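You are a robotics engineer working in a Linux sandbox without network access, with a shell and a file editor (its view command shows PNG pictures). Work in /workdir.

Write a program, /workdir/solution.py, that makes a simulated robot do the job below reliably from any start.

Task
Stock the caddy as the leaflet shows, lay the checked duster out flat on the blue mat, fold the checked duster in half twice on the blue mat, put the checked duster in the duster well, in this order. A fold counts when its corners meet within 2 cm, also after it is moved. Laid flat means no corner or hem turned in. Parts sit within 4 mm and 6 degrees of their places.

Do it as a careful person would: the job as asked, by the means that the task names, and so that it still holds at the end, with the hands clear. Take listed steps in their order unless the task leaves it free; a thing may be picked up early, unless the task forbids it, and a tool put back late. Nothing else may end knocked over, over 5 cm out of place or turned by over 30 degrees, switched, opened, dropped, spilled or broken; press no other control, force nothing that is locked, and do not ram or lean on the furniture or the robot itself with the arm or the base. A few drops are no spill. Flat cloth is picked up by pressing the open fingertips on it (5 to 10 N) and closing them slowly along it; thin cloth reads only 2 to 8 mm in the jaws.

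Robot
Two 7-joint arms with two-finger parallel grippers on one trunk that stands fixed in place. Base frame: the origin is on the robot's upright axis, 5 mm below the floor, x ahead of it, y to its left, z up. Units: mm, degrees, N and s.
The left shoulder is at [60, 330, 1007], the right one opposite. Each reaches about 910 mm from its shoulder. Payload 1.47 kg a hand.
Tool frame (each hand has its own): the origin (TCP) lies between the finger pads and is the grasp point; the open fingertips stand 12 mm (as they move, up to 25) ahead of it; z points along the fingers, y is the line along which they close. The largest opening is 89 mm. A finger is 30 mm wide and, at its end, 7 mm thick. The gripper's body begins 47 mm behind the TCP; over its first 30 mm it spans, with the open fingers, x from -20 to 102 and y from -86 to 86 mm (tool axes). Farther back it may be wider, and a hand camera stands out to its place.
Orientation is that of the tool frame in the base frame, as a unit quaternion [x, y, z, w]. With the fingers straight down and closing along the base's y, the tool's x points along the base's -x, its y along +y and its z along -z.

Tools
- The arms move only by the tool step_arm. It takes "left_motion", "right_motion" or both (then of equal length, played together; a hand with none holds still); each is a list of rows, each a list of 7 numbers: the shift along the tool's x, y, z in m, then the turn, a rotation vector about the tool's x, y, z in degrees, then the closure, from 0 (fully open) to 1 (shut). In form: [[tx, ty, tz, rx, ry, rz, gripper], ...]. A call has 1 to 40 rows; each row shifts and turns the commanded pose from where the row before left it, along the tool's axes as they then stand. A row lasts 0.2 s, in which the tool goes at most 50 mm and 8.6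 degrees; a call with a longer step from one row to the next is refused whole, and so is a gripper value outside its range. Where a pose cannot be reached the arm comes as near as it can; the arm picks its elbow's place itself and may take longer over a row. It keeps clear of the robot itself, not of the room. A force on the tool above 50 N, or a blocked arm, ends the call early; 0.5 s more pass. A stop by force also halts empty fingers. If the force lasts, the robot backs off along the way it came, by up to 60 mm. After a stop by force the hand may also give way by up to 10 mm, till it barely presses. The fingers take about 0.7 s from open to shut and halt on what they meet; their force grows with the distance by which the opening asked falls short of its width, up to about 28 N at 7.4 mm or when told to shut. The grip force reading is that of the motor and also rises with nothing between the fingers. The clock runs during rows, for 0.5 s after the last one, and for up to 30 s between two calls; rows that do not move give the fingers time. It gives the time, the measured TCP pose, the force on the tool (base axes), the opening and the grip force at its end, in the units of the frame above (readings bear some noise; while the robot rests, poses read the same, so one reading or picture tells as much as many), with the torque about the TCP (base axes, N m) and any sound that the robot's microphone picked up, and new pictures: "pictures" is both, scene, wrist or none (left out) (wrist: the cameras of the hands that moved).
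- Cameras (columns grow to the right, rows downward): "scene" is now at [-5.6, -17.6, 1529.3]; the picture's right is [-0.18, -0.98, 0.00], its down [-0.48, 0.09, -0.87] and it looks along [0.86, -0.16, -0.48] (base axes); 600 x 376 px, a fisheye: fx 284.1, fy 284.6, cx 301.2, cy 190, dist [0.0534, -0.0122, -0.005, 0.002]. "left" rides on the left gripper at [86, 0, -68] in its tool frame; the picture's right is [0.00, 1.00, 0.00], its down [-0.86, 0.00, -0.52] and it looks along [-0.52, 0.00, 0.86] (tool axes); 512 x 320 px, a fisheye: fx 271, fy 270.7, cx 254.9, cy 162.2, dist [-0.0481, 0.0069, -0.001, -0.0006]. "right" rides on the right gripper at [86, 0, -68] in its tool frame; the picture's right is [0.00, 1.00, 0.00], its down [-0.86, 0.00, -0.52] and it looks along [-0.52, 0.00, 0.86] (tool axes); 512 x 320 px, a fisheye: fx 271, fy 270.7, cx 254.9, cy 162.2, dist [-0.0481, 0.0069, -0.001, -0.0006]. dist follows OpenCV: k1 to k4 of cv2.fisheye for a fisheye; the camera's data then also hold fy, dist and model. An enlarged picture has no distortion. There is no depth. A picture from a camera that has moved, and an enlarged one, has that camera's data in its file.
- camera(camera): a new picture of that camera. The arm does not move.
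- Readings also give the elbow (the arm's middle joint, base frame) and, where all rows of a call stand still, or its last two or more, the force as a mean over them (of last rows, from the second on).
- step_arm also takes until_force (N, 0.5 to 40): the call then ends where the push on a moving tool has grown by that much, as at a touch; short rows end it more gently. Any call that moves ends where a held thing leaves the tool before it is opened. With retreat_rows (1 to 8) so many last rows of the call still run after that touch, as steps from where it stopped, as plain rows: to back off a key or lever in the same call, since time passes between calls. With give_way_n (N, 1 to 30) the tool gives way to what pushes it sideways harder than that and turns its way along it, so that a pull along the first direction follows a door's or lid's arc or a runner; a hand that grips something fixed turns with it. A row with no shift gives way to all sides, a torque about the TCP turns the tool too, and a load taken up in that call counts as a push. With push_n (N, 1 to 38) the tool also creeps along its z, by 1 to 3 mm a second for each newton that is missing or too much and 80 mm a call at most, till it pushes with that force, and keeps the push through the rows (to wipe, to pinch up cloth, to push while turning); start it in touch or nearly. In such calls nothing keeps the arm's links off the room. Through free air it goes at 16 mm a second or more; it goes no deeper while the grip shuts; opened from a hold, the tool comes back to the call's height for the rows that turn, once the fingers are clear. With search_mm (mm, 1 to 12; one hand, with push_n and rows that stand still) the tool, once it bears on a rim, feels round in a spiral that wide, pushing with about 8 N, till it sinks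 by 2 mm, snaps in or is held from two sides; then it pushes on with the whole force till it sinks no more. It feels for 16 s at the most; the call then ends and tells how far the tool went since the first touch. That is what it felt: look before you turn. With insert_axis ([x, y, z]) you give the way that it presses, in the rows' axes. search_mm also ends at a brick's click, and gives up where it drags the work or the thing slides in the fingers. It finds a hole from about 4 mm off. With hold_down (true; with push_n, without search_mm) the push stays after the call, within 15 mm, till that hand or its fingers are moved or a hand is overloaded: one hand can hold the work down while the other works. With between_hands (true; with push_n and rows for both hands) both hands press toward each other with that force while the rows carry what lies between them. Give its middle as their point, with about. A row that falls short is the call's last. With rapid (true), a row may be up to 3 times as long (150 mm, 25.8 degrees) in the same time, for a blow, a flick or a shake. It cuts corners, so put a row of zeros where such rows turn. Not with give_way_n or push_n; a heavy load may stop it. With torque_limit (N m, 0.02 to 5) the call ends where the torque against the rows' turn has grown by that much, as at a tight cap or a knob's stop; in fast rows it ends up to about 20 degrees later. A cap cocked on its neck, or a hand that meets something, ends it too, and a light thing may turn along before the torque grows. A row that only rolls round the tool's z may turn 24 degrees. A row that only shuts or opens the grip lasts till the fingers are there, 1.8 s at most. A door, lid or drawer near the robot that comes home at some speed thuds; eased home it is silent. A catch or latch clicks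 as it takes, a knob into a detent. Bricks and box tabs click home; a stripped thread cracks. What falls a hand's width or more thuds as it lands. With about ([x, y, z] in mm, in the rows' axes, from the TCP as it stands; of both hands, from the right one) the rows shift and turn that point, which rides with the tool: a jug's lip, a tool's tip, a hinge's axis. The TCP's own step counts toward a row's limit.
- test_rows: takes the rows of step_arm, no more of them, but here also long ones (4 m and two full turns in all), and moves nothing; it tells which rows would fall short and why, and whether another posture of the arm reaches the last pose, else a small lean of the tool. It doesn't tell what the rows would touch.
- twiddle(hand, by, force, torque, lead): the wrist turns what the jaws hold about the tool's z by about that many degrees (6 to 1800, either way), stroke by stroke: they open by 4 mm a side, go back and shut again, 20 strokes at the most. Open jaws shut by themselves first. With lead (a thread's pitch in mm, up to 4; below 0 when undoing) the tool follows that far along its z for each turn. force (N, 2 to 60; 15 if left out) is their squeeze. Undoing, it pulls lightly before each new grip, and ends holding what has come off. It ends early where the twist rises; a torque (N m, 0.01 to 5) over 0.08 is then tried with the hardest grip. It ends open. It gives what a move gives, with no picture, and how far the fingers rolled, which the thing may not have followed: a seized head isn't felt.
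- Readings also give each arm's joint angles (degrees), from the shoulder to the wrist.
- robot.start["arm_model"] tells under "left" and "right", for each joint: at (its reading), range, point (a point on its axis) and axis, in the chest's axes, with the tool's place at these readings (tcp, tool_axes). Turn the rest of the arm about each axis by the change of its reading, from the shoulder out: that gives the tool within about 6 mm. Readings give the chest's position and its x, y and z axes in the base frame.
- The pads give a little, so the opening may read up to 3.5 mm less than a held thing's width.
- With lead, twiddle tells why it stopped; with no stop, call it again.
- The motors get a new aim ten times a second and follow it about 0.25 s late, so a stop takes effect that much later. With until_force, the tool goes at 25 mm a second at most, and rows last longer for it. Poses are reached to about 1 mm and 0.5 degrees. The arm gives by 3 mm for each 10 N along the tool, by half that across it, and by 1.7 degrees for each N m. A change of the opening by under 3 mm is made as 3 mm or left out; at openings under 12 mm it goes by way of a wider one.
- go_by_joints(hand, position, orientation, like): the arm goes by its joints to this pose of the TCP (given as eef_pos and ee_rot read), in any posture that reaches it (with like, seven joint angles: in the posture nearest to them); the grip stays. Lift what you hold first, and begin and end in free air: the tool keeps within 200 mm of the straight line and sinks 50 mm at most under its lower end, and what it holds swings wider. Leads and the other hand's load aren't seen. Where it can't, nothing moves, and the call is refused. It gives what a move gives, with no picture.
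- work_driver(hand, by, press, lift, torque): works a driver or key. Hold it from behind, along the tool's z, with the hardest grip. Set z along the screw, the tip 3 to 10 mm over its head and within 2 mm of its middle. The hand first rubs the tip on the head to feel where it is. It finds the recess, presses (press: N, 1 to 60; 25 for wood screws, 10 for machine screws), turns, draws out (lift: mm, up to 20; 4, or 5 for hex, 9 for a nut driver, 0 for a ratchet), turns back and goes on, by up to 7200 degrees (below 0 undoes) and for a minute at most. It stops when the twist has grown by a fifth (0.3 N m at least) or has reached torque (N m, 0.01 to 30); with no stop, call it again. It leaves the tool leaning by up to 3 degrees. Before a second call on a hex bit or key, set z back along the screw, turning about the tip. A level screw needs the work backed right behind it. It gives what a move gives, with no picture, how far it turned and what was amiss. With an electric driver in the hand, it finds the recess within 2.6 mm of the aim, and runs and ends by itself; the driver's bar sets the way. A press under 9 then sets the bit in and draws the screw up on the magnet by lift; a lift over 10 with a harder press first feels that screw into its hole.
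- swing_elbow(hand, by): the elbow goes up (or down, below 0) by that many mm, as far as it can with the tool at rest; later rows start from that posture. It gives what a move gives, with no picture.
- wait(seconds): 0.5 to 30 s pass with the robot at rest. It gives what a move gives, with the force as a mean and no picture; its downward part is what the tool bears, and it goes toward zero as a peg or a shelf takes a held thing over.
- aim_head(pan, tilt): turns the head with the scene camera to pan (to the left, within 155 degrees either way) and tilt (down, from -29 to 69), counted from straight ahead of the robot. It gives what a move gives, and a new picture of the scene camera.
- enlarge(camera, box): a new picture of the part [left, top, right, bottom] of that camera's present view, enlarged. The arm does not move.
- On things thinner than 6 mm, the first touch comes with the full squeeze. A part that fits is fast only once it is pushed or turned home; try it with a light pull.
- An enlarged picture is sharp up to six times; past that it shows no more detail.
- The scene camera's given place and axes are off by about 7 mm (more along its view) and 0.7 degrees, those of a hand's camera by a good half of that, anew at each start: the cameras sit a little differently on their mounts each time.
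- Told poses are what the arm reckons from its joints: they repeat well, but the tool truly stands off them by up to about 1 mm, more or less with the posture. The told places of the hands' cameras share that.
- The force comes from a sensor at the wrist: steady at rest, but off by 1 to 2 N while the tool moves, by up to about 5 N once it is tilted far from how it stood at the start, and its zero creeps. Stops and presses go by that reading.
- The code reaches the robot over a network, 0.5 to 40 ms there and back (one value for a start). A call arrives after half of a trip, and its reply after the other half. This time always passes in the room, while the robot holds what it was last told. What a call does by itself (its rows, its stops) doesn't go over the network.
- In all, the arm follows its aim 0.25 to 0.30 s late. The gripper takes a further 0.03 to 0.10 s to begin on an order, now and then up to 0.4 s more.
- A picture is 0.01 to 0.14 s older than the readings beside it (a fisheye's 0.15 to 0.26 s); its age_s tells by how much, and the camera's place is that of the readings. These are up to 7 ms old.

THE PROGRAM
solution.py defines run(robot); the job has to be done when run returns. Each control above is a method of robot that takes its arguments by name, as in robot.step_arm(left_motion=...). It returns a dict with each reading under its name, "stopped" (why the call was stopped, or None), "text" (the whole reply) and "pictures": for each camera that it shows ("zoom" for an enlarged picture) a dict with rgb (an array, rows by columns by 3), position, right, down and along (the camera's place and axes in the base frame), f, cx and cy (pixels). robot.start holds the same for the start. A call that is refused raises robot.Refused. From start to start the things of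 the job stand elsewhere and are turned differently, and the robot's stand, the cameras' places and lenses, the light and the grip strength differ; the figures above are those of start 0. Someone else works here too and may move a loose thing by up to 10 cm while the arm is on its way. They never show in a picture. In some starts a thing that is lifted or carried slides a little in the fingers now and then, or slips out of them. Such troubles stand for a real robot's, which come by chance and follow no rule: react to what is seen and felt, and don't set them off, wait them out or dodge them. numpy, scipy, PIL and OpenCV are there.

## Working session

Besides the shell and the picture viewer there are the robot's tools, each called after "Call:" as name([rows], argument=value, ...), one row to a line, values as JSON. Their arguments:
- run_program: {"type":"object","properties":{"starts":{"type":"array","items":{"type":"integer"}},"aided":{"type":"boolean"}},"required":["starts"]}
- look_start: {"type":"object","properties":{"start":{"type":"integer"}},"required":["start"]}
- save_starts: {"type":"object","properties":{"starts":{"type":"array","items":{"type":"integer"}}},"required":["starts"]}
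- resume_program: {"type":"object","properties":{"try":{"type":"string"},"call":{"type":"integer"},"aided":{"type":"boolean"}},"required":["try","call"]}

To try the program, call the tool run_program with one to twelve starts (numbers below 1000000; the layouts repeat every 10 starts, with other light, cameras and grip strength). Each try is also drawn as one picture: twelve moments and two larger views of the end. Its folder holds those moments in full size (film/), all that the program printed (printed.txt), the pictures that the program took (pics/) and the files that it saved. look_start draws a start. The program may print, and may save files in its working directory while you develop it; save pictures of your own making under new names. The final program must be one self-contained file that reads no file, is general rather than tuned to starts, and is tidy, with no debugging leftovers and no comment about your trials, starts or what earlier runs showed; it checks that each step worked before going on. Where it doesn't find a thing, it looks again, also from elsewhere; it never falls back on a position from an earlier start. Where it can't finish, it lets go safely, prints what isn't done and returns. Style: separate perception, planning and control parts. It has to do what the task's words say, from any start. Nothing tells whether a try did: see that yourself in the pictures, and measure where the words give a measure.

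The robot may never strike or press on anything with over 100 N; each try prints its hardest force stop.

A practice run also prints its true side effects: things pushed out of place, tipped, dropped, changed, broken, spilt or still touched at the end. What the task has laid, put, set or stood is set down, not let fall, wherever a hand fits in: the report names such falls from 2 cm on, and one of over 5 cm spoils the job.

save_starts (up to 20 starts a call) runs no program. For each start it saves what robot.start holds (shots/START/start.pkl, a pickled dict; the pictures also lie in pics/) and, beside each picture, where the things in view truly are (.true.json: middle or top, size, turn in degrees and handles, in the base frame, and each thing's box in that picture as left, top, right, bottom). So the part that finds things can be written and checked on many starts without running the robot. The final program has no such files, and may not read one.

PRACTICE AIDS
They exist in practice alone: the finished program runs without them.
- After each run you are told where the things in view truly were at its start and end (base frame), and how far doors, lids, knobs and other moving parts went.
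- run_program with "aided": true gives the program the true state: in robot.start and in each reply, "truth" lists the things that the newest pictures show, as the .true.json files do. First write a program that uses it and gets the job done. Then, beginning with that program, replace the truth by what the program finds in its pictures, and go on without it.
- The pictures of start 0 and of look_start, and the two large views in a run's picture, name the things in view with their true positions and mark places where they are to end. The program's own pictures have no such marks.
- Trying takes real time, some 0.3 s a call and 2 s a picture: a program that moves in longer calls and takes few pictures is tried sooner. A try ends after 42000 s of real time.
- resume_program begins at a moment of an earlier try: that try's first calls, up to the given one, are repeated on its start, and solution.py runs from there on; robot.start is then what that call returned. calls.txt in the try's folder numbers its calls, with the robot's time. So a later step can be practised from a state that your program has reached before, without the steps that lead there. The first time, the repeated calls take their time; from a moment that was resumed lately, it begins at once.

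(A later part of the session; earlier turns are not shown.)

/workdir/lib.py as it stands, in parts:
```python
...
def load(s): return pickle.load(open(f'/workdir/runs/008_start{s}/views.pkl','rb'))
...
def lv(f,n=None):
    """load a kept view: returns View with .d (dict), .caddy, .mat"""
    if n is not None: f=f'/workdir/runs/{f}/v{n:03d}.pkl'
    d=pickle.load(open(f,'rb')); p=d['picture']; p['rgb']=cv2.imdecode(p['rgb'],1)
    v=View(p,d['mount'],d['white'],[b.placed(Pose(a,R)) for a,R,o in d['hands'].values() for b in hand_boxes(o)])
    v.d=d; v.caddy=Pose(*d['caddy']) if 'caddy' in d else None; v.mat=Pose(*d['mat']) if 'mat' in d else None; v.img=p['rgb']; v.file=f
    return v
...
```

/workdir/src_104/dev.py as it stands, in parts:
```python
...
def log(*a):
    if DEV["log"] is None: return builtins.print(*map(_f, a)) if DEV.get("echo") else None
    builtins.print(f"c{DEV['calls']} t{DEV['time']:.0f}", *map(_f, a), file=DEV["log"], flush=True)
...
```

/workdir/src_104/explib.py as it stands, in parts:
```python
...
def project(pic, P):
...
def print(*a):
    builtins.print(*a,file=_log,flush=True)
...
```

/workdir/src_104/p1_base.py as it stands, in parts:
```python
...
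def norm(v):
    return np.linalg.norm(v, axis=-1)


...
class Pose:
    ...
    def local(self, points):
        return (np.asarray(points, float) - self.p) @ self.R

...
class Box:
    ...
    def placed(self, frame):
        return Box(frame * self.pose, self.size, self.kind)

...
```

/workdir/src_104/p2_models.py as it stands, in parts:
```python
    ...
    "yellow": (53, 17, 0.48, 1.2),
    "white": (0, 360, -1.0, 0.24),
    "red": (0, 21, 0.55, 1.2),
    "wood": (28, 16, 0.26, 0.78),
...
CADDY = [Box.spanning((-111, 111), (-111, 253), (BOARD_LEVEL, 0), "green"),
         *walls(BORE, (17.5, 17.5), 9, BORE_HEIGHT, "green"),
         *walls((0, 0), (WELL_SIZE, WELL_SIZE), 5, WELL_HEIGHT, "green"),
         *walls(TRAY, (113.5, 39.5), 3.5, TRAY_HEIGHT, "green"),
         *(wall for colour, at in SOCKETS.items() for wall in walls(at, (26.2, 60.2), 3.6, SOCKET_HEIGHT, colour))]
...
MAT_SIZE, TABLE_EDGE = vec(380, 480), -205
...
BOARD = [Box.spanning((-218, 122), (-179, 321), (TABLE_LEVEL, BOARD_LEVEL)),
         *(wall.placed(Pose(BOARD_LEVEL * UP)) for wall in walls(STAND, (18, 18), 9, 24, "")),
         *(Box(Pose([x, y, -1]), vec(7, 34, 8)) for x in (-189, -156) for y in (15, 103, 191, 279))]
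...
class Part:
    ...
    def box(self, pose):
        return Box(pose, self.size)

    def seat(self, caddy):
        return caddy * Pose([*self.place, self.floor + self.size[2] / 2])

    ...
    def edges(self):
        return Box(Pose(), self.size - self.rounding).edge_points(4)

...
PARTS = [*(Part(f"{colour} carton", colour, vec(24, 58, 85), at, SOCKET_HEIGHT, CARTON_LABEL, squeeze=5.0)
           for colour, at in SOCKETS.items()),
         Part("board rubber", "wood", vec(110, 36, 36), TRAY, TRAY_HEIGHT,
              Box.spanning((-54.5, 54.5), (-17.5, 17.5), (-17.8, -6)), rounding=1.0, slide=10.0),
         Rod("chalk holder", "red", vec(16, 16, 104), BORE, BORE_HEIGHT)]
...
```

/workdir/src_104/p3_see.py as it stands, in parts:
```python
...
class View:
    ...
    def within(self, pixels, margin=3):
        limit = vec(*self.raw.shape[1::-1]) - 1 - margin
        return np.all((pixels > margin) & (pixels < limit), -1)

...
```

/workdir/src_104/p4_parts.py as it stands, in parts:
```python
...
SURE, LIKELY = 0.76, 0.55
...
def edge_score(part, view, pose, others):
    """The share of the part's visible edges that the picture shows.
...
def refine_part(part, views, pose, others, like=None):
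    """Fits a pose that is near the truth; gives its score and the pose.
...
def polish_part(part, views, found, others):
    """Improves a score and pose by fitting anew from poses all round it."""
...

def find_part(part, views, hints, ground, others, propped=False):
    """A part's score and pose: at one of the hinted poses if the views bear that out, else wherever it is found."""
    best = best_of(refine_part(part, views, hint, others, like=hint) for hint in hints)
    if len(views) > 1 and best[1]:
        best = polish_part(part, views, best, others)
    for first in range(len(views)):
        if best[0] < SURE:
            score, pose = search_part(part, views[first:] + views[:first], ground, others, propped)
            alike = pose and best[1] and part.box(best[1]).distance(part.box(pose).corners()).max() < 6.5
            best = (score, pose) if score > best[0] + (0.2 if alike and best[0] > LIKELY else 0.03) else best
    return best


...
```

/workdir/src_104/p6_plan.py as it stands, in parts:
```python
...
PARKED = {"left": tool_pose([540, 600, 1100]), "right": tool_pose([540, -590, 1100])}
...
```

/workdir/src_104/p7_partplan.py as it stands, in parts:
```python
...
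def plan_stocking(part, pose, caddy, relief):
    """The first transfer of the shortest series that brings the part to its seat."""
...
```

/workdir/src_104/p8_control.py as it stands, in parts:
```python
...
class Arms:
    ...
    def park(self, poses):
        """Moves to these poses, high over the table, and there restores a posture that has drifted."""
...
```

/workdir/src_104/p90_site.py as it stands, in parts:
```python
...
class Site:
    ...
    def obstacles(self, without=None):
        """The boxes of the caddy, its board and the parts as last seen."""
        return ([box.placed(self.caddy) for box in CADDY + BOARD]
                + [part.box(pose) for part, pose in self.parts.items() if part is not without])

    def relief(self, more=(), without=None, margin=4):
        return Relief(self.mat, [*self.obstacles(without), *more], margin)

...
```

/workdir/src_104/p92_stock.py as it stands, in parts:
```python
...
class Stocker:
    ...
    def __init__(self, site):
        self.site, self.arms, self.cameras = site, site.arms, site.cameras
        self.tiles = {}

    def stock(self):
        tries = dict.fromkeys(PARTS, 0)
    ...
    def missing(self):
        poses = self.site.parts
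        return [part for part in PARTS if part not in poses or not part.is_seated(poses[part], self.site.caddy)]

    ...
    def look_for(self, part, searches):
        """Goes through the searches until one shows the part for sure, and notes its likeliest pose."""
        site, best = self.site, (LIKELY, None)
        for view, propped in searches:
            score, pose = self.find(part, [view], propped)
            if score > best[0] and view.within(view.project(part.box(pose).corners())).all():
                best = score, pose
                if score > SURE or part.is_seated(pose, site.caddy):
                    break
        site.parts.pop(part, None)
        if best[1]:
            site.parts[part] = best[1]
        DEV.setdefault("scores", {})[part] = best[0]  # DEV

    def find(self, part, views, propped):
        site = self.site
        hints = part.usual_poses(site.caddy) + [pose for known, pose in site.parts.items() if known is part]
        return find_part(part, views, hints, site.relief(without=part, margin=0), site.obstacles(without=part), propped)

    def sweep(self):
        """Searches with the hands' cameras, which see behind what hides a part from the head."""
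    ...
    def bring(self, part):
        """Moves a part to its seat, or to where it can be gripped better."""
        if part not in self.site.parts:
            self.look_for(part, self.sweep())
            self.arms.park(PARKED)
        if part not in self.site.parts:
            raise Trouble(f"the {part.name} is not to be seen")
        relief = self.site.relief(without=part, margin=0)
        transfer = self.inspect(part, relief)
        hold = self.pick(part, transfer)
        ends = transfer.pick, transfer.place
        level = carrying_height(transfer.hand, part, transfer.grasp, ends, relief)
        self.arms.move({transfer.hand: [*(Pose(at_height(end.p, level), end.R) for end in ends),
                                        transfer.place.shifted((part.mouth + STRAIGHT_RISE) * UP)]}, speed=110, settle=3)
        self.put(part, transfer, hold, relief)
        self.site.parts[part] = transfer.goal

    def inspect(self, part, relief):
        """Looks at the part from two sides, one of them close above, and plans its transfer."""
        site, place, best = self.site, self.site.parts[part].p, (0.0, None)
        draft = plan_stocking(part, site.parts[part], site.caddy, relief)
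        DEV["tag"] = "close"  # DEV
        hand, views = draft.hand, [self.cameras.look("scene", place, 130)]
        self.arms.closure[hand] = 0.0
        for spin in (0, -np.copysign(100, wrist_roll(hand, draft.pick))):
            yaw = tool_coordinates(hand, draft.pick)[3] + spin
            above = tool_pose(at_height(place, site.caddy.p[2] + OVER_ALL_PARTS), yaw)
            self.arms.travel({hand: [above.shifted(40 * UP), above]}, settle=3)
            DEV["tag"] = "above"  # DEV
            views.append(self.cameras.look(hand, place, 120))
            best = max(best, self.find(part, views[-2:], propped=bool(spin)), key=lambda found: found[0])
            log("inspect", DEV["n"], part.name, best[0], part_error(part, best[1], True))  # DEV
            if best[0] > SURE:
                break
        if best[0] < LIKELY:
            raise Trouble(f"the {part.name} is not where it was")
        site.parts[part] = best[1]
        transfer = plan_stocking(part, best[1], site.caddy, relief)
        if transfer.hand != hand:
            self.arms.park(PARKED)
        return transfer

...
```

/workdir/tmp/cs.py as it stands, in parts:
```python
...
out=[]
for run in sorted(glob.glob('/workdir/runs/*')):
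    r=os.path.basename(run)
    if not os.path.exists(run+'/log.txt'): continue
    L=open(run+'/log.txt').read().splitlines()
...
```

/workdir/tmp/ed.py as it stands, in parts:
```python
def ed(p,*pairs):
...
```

View /workdir/tmp/a.png

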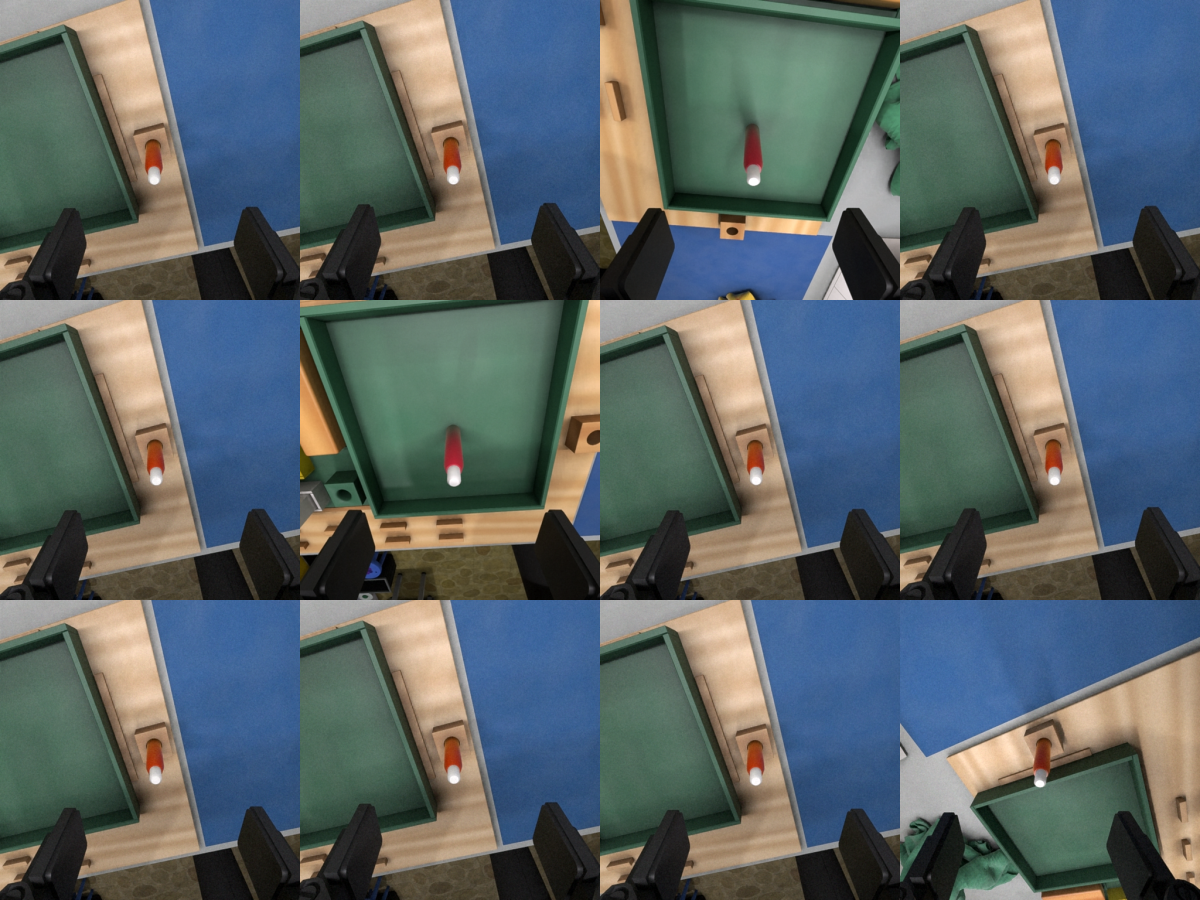

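```bash
cd /workdir && sed -n 75,143p src/p6_plan.py; cat src/p7_partplan.py; cat > tmp/cs4.py <<'E'
import sys; sys.path.insert(0,'/workdir')
from lib import *
import re
res={}
for run in sorted(glob.glob('/workdir/runs/*')):
    r=os.path.basename(run)
    if not os.path.exists(run+'/log.txt') or int(r[:3])<97: continue
    S=[l for l in open(run+'/log.txt').read().splitlines() if ' STOCK ' in l]
    for l in S[:7]:
        n=int(l.split()[3])
        try:
            while True:
                v=lv(r,n)
                if v.within(v.project(PARTS[0].seat(v.caddy).p)) and v.within(v.project(v.caddy([0,-100,0]))): break
                n-=1
        except Exception as e: continue
        C=np.array([t['centre'] for t in v.d['truth'] if t['name'].split()[-1] in('carton','rubber','holder')])
        P={p:p.seat(v.caddy) for p in PARTS if norm(C-p.seat(v.caddy).p).min()<8}
        for part in PARTS:
            ob=[b.placed(v.caddy) for b in CADDY+BOARD]+[p.box(q) for p,q in P.items() if p is not part]
            sc,pose=refine_part(part,[v],part.seat(v.caddy),ob,like=part.seat(v.caddy)); e=edge_score(part,v,pose,ob)
            res.setdefault((part.colour,part in P),[]).append((e,sc))
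for k,a in sorted(res.items()):
    a=np.array(a); o=np.argsort(a[:,0]); print(k,len(a),a[o[:5] if k[1] else o[-5:]].tolist().__repr__()[:0],a[o[:5] if k[1] else o[-5:]].T.round(2).tolist(), 'score',np.sort(a[:,1])[[0,1,-2,-1]])
E
time python3 tmp/cs4.py
```

```text
class Relief:
    """The heights of the things on the table, as a map with a margin round each of them."""
    CORNER, CELL, SHAPE = vec(200, -800), 2.0, (520, 900)

    def __init__(self, mat, boxes, margin=4):
        self.mat, self.level = mat, mat.p[2]
        self.heights = np.full(self.SHAPE, self.level, np.float32)
        for corners in sorted((box.corners() for box in boxes), key=lambda c: c[:, 2].max()):
            cells = 16 * (corners[:, :2] - self.CORNER)[:, ::-1] / self.CELL
            cv2.fillConvexPoly(self.heights, cv2.convexHull(cells.astype(np.int32)), corners[:, 2].max(), shift=4)
        across = 2 * int(margin / self.CELL) + 1
        self.heights = cv2.dilate(self.heights, cv2.getStructuringElement(cv2.MORPH_ELLIPSE, (across, across)))

    def bears(self, points):
        """Which points lie between the table's front edge, just before the mat, and the end of the arms' reach."""
        return np.abs(self.mat.local(points)[..., 0] - 35) < MAT_SIZE[0] / 2 + 75

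    def clearance(self, points):
        cells = np.clip(np.rint((points[..., :2] - self.CORNER) / self.CELL), 0, np.subtract(self.SHAPE, 1)).astype(int)
        return (points[..., 2] - self.heights[cells[..., 0], cells[..., 1]]).min(-1)

    def under_hand(self, pose, opening):
        """How far the hand could sink from this pose before it touches something."""
        return self.clearance(pose(hand_points(round(opening))))


@dataclass
class Option:
    """A pose that a hand could take, and how much speaks against it."""
    hand: str
    pose: Pose
    cost: float

    def balls(self):
        """The hand and the arm as balls (x, y, z, radius)."""
        wrist, shoulder = wrist_place(self.hand, self.pose), SHOULDERS[self.hand]
        elbow = (wrist + shoulder) / 2 + UP * np.sqrt(max(325 ** 2 - norm(wrist - shoulder) ** 2 / 4, 0))
        return np.vstack([np.column_stack([self.pose(HAND_BALLS[:, :3]), HAND_BALLS[:, 3]]),
                          np.insert(np.linspace([wrist, shoulder], elbow, 6).reshape(-1, 3), 3, ARM_RADIUS, axis=1)])


def arm_gap(a, b, rise=0):
    """The least distance between two arms, with the first raised by rise."""
    return float((norm(a.balls[:, None, :3] + rise * UP - b.balls[:, :3]) - a.balls[:, None, 3] - b.balls[:, 3]).min())


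def choose(options, rises=(0,)):
    """The cheapest choice of one option for each hand in which the arms keep clear of each other."""
    for choice in sorted(itertools.product(*options), key=lambda c: sum(option.cost for option in c)):
        if len(choice) == 1 or all(arm_gap(*choice, rise) > 20 for rise in rises):
            return {option.hand: option for option in choice}
    raise Trouble("the hands cannot get there")


def moving_order(starts, paths):
    """Whether the hands best follow their paths together or one after the other, as groups of hands."""
    def room(order):
        stands, gaps = {hand: [Option(hand, starts[hand], 0)] for hand in HANDS}, []
        for group in order:
            for hand in group:
                knots = [tool_coordinates(hand, within_reach(hand, pose)) for pose in (starts[hand], *paths[hand])]
                stands[hand] = [Option(hand, tool_pose(c[:3], c[3], c[4:]), 0)
                                for a, b in zip(knots, knots[1:]) for c in np.linspace(a, b, 9)[1:]]
            gaps += [arm_gap(*(s[min(k, len(s) - 1)] for s in stands.values())) for k in range(len(stands[group[0]]))]
            stands = {hand: s[-1:] for hand, s in stands.items()}
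        return np.minimum(np.array(gaps) - 70, 0).min()

    return max([[list(paths)], *([[hand] for hand in order] for order in itertools.permutations(paths))], key=room)


# ======================================================================================
# Planning: moving the parts
# ======================================================================================

PICK_SLACK, RELEASE_SLACK, STRAIGHT_RISE, MOST_TILT = 20, 6, 40, 58


@dataclass(eq=False)
class Grasp:
    """The tool's pose in a part's frame, the width between the jaws, and how much speaks against it."""
    tool: Pose
    width: float
    cost: float


@dataclass
class Transfer:
    """One pick and place: the tool's pose at both ends, and the part's pose at the goal."""
    hand: str
    grasp: Grasp
    pick: Pose
    place: Pose
    goal: Pose
    cost: float


def grasps_along(part, closing, way):
    """The grasps with the fingers along way; good ones are well on the pads and near the middle."""
    body, width = part.box(Pose()), float(closing @ part.size)
    touched, enough = (Box.spanning((-2, 2), (-8, 8), (-52, 27)), 90) if isinstance(part, Rod) else (body, 600)
    R = np.column_stack([np.cross(closing, way), closing, way])
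    tips = np.array(list(itertools.product(*(np.unique(np.linspace(-s / 2, s / 2, 11 + 2 * int(s / 40)))
                                             for s in part.size * (1 - closing)))))
    pads = tips[:, None] + np.array(list(itertools.product(range(-14, 15, 2), [0], range(-35, 0, 2)))) @ R.T
    on = touched.distance(pads) < 0
    cover = 4 * on.sum(1) / enough
    skin = (part.edges[0] - tips[:, None]) @ R
    depth = np.where(np.abs(skin[..., 0]) < 12 - skin[..., 2] / 5, -skin[..., 2], 0).max(1)
    lever = norm((pads * on[..., None]).sum(1)) / np.maximum(on.sum(1), 1)
    costs = 70 * np.maximum(1 - cover, 0) + 0.2 * lever + 0.3 * np.abs(tips @ R[:, 0]) + 0.3 * np.abs(depth - 46)
    return [Grasp(Pose(tips[k] - fingertip_lead(width) * way, R), width, costs[k])
            for k in np.flatnonzero((cover > 0.38) & (depth < 52))]


@functools.lru_cache(maxsize=None)
def grasps_of(part):
    """All grasps of a part, their directions, and the corners of their fingertips."""
    axes = [1] if isinstance(part, Rod) else np.flatnonzero(part.size < MAX_OPENING - PICK_SLACK)
    grasps = [grasp for closing in np.eye(3)[axes] for angle in range(0, 360, 6)
              for grasp in grasps_along(part, closing, turn(angle * closing) @ np.roll(closing, 1))]
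    corners = [g.tool([(x, side * (g.width / 2 + 9), fingertip_lead(g.width)) for x in (-15, 15) for side in (-1, 1)])
               for g in grasps]
    return grasps, np.array([grasp.tool.R[:, 2] for grasp in grasps]), np.array(corners)


def has_room(hand, tool, width, slack, relief):
    """Whether the hand can come straight down to this pose, and open and shut there."""
    return (reachable(hand, tool.shifted(STRAIGHT_RISE * UP)) and reachable(hand, tool)
            and all(relief.under_hand(tool, opening) > 1 for opening in (width + slack, width)))


class Berth:
    """A pose in which a part rests or is to rest, and the ways in which the hands can hold it there."""

    def __init__(self, part, pose, relief, slack):
        self.part, self.pose, self.relief, self.slack = part, pose, relief, slack
        self.spun, self.known = [pose * Pose(R=turn_z(spin)) for spin in part.spins], {}
        _, ways, corners = grasps_of(part)
        self.tilts = np.min([np.where(relief.clearance(spun(corners)) > 1, np.degrees(np.arccos(-0.9999 * ways @ spun.R[2])), 180)
                             for spun in self.spun], axis=0)

    def hold(self, hand, grasp):
        """The hand's best option with this grasp, or None."""
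        if (hand, grasp) not in self.known:
            tools = [tool for spun in self.spun if -(tool := spun * grasp.tool).R[2, 2] > np.cos(np.radians(MOST_TILT))]
            options = [Option(hand, tool, 0.08 * abs(wrist_roll(hand, tool)) + 0.3 * max(40 - spare, 0))
                       for tool in tools if (spare := spare_reach(hand, tool)) > 0]
            self.known[hand, grasp] = next((option for option in sorted(options, key=lambda option: option.cost)
                                            if has_room(hand, option.pose, grasp.width, self.slack, self.relief)), None)
        return self.known[hand, grasp]


def seat_berth(part, caddy, relief):
    return Berth(part, part.seat(caddy).shifted(part.slide * UP), relief, RELEASE_SLACK)


def plan_transfer(start, goal):
    """The best single pick and place between two berths, or None."""
    grasps, best = grasps_of(start.part)[0], None
    costs = np.array([grasp.cost for grasp in grasps]) + (start.tilts ** 2 + goal.tilts ** 2) / 100
    for k in sorted(np.flatnonzero(np.maximum(start.tilts, goal.tilts) < MOST_TILT), key=costs.__getitem__):
        if best and best.cost < costs[k] + 5:
            break
        for hand in HANDS:
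            place = goal.hold(hand, grasps[k])
            pick = place and start.hold(hand, grasps[k])
            if pick and (not best or costs[k] + pick.cost + place.cost < best.cost):
                best = Transfer(hand, grasps[k], pick.pose, place.pose, goal.pose, costs[k] + pick.cost + place.cost)
    return best


def stopovers(part, caddy, relief):
    """Berths in the empty duster well, where a part can be put down for a new grip."""
    ups = {(round(R[2, 2]), round(part.height(R))): R for R in QUARTER_TURNS if not isinstance(part, Rod) or R[2, 0]}
    poses = [caddy * Pose([0, 15, part.height(R) / 2], turn_z(yaw) @ R) for R in ups.values()
             for yaw in range(0, 180 if R[2, 2] else 360, 45)]
    return [Berth(part, pose, relief, PICK_SLACK) for pose in poses if relief.clearance(pose(part.faces[0])) > -1]


def plan_stocking(part, pose, caddy, relief):
    """The first transfer of the shortest series that brings the part to its seat."""
    start, seat = Berth(part, pose, relief, PICK_SLACK), seat_berth(part, caddy, relief)
    reached, waiting = {seat: 0.0}, None
    for _ in range(4):
        firsts = [(t.cost + cost, t) for berth, cost in reached.items() if (t := plan_transfer(start, berth))]
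        if firsts:
            return min(firsts, key=lambda first: first[0])[1]
        waiting = [berth for berth in waiting or stopovers(part, caddy, relief) if berth not in reached]
        onward = {berth: [t.cost + cost for known, cost in reached.items() if (t := plan_transfer(berth, known))]
                  for berth in waiting}
        reached = {berth: min(costs) for berth, costs in onward.items() if costs}
    raise Trouble(f"the {part.name} cannot be gripped where it lies")


def carrying_height(hand, part, grasp, ends, relief):
    """The lowest height of the TCP at which the hand and the part pass over everything between two tool poses."""
    load = np.vstack([grasp.tool.local(part.faces[0]), hand_points(round(grasp.width))])
    level = max(end.p[2] for end in ends) + STRAIGHT_RISE
    knots = [tool_coordinates(hand, within_reach(hand, Pose(at_height(end.p, level + 60), end.R))) for end in ends]
    gap = min(relief.clearance(tool_pose(at_height(c, level), c[3], c[4:])(load)) for c in np.linspace(*knots, 40))
    return level + max(40 - gap, 0)


def resting_place(hand, part, hold, width, caddy, relief):
    """The most upright tool pose that puts a part down in the well, however it sits in the jaws."""
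    tools = [spun * hold.inverse() for berth in stopovers(part, caddy, relief) for spun in berth.spun
             if has_room(hand, spun * hold.inverse(), width, RELEASE_SLACK, relief)]
    if not tools:
        raise Trouble(f"the {part.name} sits askew in the jaws")
    return min(tools, key=lambda tool: tool.R[2, 2])
('blue', False) 38  [[0.08, 0.08, 0.09, 0.09, 0.1], [0.02, 0.02, 0.02, 0.02, 0.02]] score [0.01 0.01 0.02 0.02]
('blue', True) 214  [[0.91, 0.92, 0.92, 0.93, 0.94], [0.9, 0.9, 0.91, 0.92, 0.92]] score [0.77 0.78 0.98 0.98]
('pink', False) 77  [[0.46, 0.46, 0.47, 0.48, 0.48], [0.15, 0.11, 0.15, 0.23, 0.19]] score [0.04 0.05 0.21 0.23]
('pink', True) 175  [[0.89, 0.9, 0.9, 0.91, 0.91], [0.88, 0.87, 0.89, 0.9, 0.89]] score [0.74 0.74 0.98 0.99]
('red', False) 228  [[0.68, 0.68, 0.69, 0.7, 0.74], [0.0, 0.0, 0.0, 0.0, 0.0]] score [0.   0.   0.   0.01]
('red', True) 24  [[0.94, 0.95, 0.95, 0.95, 0.95], [0.83, 0.86, 0.85, 0.83, 0.85]] score [0.82 0.83 0.9  0.92]
('white', False) 155  [[0.5, 0.5, 0.51, 0.52, 0.52], [0.11, 0.12, 0.12, 0.12, 0.12]] score [0.05 0.05 0.12 0.12]
('white', True) 97  [[0.93, 0.93, 0.94, 0.95, 0.95], [0.93, 0.93, 0.92, 0.9, 0.7]] score [0.52 0.53 0.98 0.99]
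('wood', False) 196  [[0.6, 0.61, 0.61, 0.62, 0.62], [0.0, 0.0, 0.0, 0.0, 0.0]] score [0. 0. 0. 0.]
('wood', True) 56  [[0.77, 0.77, 0.78, 0.78, 0.79], [0.7, 0.69, 0.71, 0.7, 0.74]] score [0.69 0.7  0.9  0.9 ]
('yellow', False) 119  [[0.53, 0.53, 0.54, 0.54, 0.55], [0.14, 0.14, 0.15, 0.14, 0.16]] score [0.05 0.06 0.15 0.16]
('yellow', True) 133  [[0.93, 0.93, 0.93, 0.94, 0.94], [0.92, 0.93, 0.93, 0.93, 0.93]] score [0.9  0.91 0.99 0.99]
real	1m32.236s
user	1m30.682s
sys	0m0.782s
```

```bash
cd /workdir && for r in 132 136; do grep -B7 -A3 "TROUBLE " runs/109_start$r/log.txt | cut -c1-200; echo; done; grep -c "TROUBLE " runs/{097,104,109}_*/log.txt | grep -v ":0"; python3 - <<'E'
import glob,json,numpy as np
for f in sorted(glob.glob('/workdir/shots/*/pics/*scene.true.json'))[:10]:
    T=json.load(open(f)); T=T if isinstance(T,list) else T.get('things',T)
    m=[t for t in T if t['name']=='blue mat'][0]; l=[t for t in T if 'leaflet' in t['name']]
    print([(t['name'],np.round(np.subtract(t.get('centre',t.get('top')),m['top'])),t['size']) for t in l])
E
```

```text
c61 t137 caddy [-0.8 -0.1 -0. ] -0.21 0.97
c62 t137 STOCK 25 [-0.1 -0.3 -0.8 -0.3] blue:0.94S/0.7 pink:0.97S/0.7 yellow:0.96/1.0 white:0.94/0.9 wood:0.90/2.3 red:0.90/1.3
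c65 t143 inspect 27 yellow carton 0.97 [-0.9  0.1 -0.8] yaw 0.0 tilt 0/0
c65 t143 pick left 58.00 [ 0.   0.  -6.1] [ 2.  -0.3  0. ] [ 1.7 -0.  -0. ] [-28.  214.5  42.5]
c67 t151    at [-0.4  0.2 -0.7] 0.42 [-0.3 -0.2 -0.3]
c69 t155    held 58.10 16.70 [-0.1  0.  -1.4]
c70 t157    STOPPED: stopped in row 7 (left hand): the held thing left the tool; the commanded pose is now the measured one [[-0.2 -0.3 -0.3]]
c70 t157 TROUBLE <run_path>.Trouble: a move was stopped in row 7 (left hand): the held thing left the tool; the commanded pose is now the measured one
c75 t164 caddy [-0.8 -0.2 -0. ] -0.21 0.96
c78 t164 STOCK 31 [-0.1 -0.3 -0.8 -0.3] blue:0.93S/0.6 pink:0.97S/0.6 yellow:0.89/1.4 white:0.94/1.0 wood:0.88/2.2 red:0.90/1.3
c81 t188 inspect 33 yellow carton 0.99 [-0.3  0.5 -1.2] yaw 0.2 tilt 55/56
--
c119 t270    held 35.90 27.70 [ 0.   0.5 -0.8]
c121 t276    hold 44 0.81 [0. 0. 0.] 0.00 true [-0.5 -0.4 -1.7] yaw -0.2 tilt 0/0 seen 1.8
c123 t288    lowered [ 0.2 -0.4 -0.7] [-0.7 -0.1 -0.2] False
c128 t297    restore left [-60.  19.  39.  76. -12.  90. -22.] [-29.  16.  -0.  75.  -0.  89. -29.] None
c129 t297 caddy [-0.8 -0.  -0. ] -0.21 0.95
c129 t297 STOCK 45 [-0.1 -0.3 -0.8 -0.3] blue:0.93S/0.8 pink:0.98S/0.8 yellow:0.97S/1.0 white:0.97S/1.3 wood:0.76/23.0 red:0.91/1.3
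c132 t308 inspect 47 board rubber 0.79 [ 0.9 -1.5 -1.8] yaw -0.1 tilt 4/0
c132 t308 TROUBLE <run_path>.Trouble: the board rubber cannot be gripped where it lies
c134 t327 caddy [-0.8 -0.1 -0. ] -0.21 0.95
c134 t327 STOCK 48 [-0.1 -0.3 -0.8 -0.3] blue:0.94S/0.7 pink:0.98S/0.8 yellow:0.97S/1.0 white:0.97S/1.3 wood:0.84S/2.2(t4/0) red:0.91/1.4
c137 t333 inspect 50 chalk holder 0.80 [ 0.4  0.1 -1.8] yaw -1.6 tilt 0/0
--
c222 t508 gather 66 [[right [-80.   10.6] [102.   0.   0.] 37 2.00]] [[-2.1  0.1  6.8]]
c224 t517 width 253.79 [-0.9  2.4 -0.2] [2.70 2.00]
c226 t523    down 67 [[-151,185,2],[-145,-77,7],[99,-52,20],[86,204,35]] open 0.81 top 34
c231 t531 LOOK 68 share 0.96 [279 289 281 276] rag 9 | [[-146,184,2],[-147,-83,7],[122,-68,18],[134,195,15]] open 0.89 top 17
c239 t542 peek 72 [[[-146.  -84.] 3] [[120. -63.] 21] [[129. 190.] 10] [[-147.  181.] 7]]
c245 t556 smooth 72 [[right [116. -59.] [46. 16. 12.] 0 49.90]] [[-2.9  2.1  5.5]]
c259 t587 smooth 73 [[left [120.7 190.8] [-30.  33. -15.] 0 48.80]] [[-1.  -1.1  4.4]]
c262 t593 TROUBLE <run_path>.Trouble: the duster has been moved
c266 t600 LOOK 75 share 0.96 [269 295 285 274] rag 9 | [[-121,213,2],[-113,-53,7],[170,-35,6],[163,243,10]] open 0.91 top 17
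c266 t600    pair [[[-121.  211.] 0.67] [[-106.  -51.] 0.74]] 4.57 -0.04
c273 t615 gather 76 [[left [-106.7  204.3] [-121.    0.    0.] 28 0.00]] [[-1.5  1.   7.2]]

c120 t264    held 15.90 17.70 [-0.3  0.1 -0.5]
c122 t269    hold 36 0.78 [ 0.  -0.   0.9] 0.14 true [-1.  -0.  -0.4] yaw -29.6 tilt 0/0 seen 1.5
c124 t273    lowered [-0.3 -0.  23.7] [ 0.  -0.2 -0.2] True
c125 t278    lowered [ 0.6 -0.1 -0.1] [-5.5  1.2  3.9] False
c130 t286 caddy [ 0.4  0.1 -0. ] -0.11 0.96
c130 t286 STOCK 37 [ 0.2 -0.9 -0.1 -0.3] blue:0.92S/1.4 pink:0.88S/1.1 yellow:0.96S/2.0 white:0.89S/1.3 wood:0.77/20.0(t6/0) red:0.87S/1.1
c133 t298 inspect 39 board rubber 0.84 [ 0.8 -1.7 -0.7] yaw -0.7 tilt 2/0
c133 t298 TROUBLE <run_path>.Trouble: the board rubber cannot be gripped where it lies
c138 t316 caddy [ 0.4  0.1 -0. ] -0.11 0.96
c138 t316 STOCK 40 [ 0.2 -0.9 -0.1 -0.3] blue:0.93S/1.5 pink:0.88S/1.2 yellow:0.96S/2.0 white:0.89S/1.3 wood:0.77S/2.4(t3/0) red:0.87S/1.2
c138 t316 STOCKED

runs/097_start91/log.txt:1
runs/097_start92/log.txt:1
runs/097_start93/log.txt:29
runs/097_start94/log.txt:11
runs/097_start97/log.txt:1
runs/097_start98/log.txt:1
runs/104_start111/log.txt:1
runs/104_start114/log.txt:1
runs/104_start118/log.txt:1
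runs/104_start119/log.txt:1
runs/109_start131/log.txt:17
runs/109_start132/log.txt:3
runs/109_start136/log.txt:1
runs/109_start137/log.txt:4
runs/109_start138/log.txt:2
runs/109_start139/log.txt:1
runs/109_start143/log.txt:2
[]
[]
[]
[]
[]
[]
[]
[]
[]
[]
```

```bash
cd /workdir && cp -r src src_109 && cat tmp/ed.py && python3 - <<'E'
import sys; sys.path.insert(0,'tmp')
from ed import ed
ed('p2_models.py','"white": (0, 360, -1.0, 0.24),','"white": (0, 360, -1.0, 0.28),','"red": (0, 21, 0.55, 1.2),','"red": (2, 23, 0.55, 1.2),')
ed('p4_parts.py','def find_part(part, views, hints, ground, others, propped=False):','def find_part(part, views, hints, ground, others, propped=False, enough=SURE):',
'''        best = polish_part(part, views, best, others)
    for first in range(len(views)):
        if best[0] < SURE:
''','''        best = polish_part(part, views, best, others)
    if best[0] > 0.36 and min(edge_score(part, view, best[1], others) for view in views) > 0.87:
        # Gloss and tinted light can spoil a colour, so an expected pose is believed on its edges.
        return max(best[0], (best[0] + SURE) / 2), best[1]
    for first in range(len(views)):
        if best[0] < enough:
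''')
ed('p6_plan.py','''        """Which points lie between the table's front edge, just before the mat, and the end of the arms' reach."""
        return np.abs(self.mat.local(points)[..., 0] - 35) < MAT_SIZE[0] / 2 + 75
''','''        """Which points lie between the table's front edge and the leaflet, or the end of the arms' reach beside it."""
        x, y, _ = np.moveaxis(self.mat.local(points), -1, 0)
        return (x > TABLE_EDGE - 25) & (x < np.where(np.abs(y - 25) < 285, 140, 300))
''')
ed('p92_stock.py','''        self.tiles = {}

    def stock''','''        self.tiles, self.vouched_for = {}, set()

    def stock''',
'''        return find_part(part, views, hints, site.relief(without=part, margin=0), site.obstacles(without=part), propped)
''','''        return find_part(part, views, hints, site.relief(without=part, margin=0), site.obstacles(without=part),
                         propped, enough=LIKELY if part in self.vouched_for else SURE)
''',
'''        transfer = self.inspect(part, relief)
        hold =''','''        hand = self.inspect(part, relief)
        if part not in self.missing():
            return self.vouched_for.add(part)
        transfer = plan_stocking(part, self.site.parts[part], self.site.caddy, relief)
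        if transfer.hand != hand:
            self.arms.park(PARKED)
        self.carry(part, transfer, relief)

    def carry(self, part, transfer, relief):
        hold =''',
'''one of them close above, and plans its transfer."""''','''one of them close above; gives the hand that is over it now."""''',
'''        site.parts[part] = best[1]
        transfer = plan_stocking(part, best[1], site.caddy, relief)
        if transfer.hand != hand:
            self.arms.park(PARKED)
        return transfer
''','''        site.parts[part] = best[1]
        return hand
''')
E
python3 tmp/ph.py; grep -h "TROUBLE " runs/{097,104,109}_*/log.txt | cut -d: -f2- | cut -c1-110 | sort | uniq -c | sort -rn; cat shots/0/pics/*scene.true.json | head -c 1500
```

```text
def ed(p,*pairs):
    p='/workdir/src/'+p; s=open(p).read()
    for a,b in zip(pairs[::2],pairs[1::2]):
        if isinstance(a,tuple):
            i=s.index(a[0]); j=s.index(a[1],i); s=s[:i]+b+s[j:]
        else:
            assert s.count(a)==1,(s.count(a),a); s=s.replace(a,b)
    open(p,'w').write(s)
35 0.7242154147549651 [-48.82 641.83  58.49] 0.7055160391160935 0.9757833859772083 [1.01 1.03 0.95]
38 0.19770451765795327 [-255.87 -139.8    42.48] 0.7288059386293774 0.27127182584401627 [1.01 1.03 0.95]
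78 0.8072704466046662 [ -23.05 -155.52   46.99] 0.8947452983425724 0.9022349132206173 [1.01 1.03 0.95] scene
79 0.7287139058950899 [ -19.89 -153.58   46.97] 0.7207533898465336 0.9676372273999011 [0.98 1.04 0.98] left
80 0.7745511822784352 [ -21.   -155.2    46.99] 0.8299474698431949 0.9332532605042752 [0.98 1.04 0.98] left
     27  the duster was not found
     13  the duster has been moved
      9  the chalk holder is not where it was
      8  the white carton cannot be gripped where it lies
      4  the hands cannot get there
      4  the fingers did not catch the hem
      2  the board rubber cannot be gripped where it lies
      1  the yellow carton is not between the fingers
      1  the left hand fell short of its aim
      1  the duster slipped out of the fingers
      1  the board rubber is not between the fingers
      1  a move was stopped in row 8 (right hand): the held thing left the tool; the commanded pose is now the measure
      1  a move was stopped in row 7 (left hand): the held thing left the tool; the commanded pose is now the measured
      1  a move was stopped in row 19 (right hand): the held thing left the tool; the commanded pose is now the measur
      1  a move was stopped in row 18 (right hand): the held thing left the tool; the commanded pose is now the measur
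      1  a move was stopped in row 15 (right hand): the held thing left the tool; the commanded pose is now the measur
      1  a move was stopped in row 11 (left hand): the held thing left the tool; the commanded pose is now the measure
      1  a move was stopped in row 10 (left hand): the held thing left the tool; the commanded pose is now the measure
{"time_s": 0.0, "things": [{"name": "chalk carton", "centre": [568.0, 447.0, 799.0], "size": [58.0, 24.0, 85.0], "yaw": -89.0, "tilt": 0, "foot_top_z": [756.0, 841.0], "box": [120, 302, 150, 329]}, {"name": "chalk carton", "centre": [570.0, 359.0, 799.0], "size": [58.0, 24.0, 85.0], "yaw": -89.0, "tilt": 0, "foot_top_z": [756.0, 841.0], "box": [145, 301, 173, 329]}, {"name": "chalk carton", "centre": [572.0, 271.0, 799.0], "size": [58.0, 24.0, 85.0], "yaw": -89.0, "tilt": 0, "foot_top_z": [756.0, 841.0], "box": [172, 302, 198, 327]}, {"name": "chalk carton", "centre": [574.0, 183.0, 799.0], "size": [58.0, 24.0, 85.0], "yaw": -89.0, "tilt": 0, "foot_top_z": [756.0, 841.0], "box": [198, 298, 223, 324]}, {"name": "board rubber", "centre": [586.0, -2.0, 774.0], "size": [36.0, 110.0, 36.0], "yaw": 9.0, "tilt": 0, "foot_top_z": [756.0, 792.0], "box": [252, 294, 288, 318]}, {"name": "chalk holder", "centre": [730.0, 17.0, 808.0], "size": [16.0, 16.0, 104.0], "yaw": -89.0, "tilt": 0, "foot_top_z": [756.0, 860.0], "box": [257, 257, 263, 276]}, {"name": "checked duster", "centre": [722.0, -270.0, 763.0], "corners": [[727.0, -176.0, 759.0], [643.0, -245.0, 762.0], [730.0, -417.0, 746.0], [757.0, -409.0, 746.0]], "top_z": 801.0, "own_corners": [[716.0, -217.0, 746.0], [643.0, -245.0, 762.0], [757.0, -409.0, 746.0], [777.0, -230.0, 748.0]], "lies_open": 0.25, "box": [312, 250, 375, 286]}, {"name": "blue mat", "top": [723.0, -257.0, 745.0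], "size": [480.0, 380.0], "yaw": -89.0}, {"name": "
```

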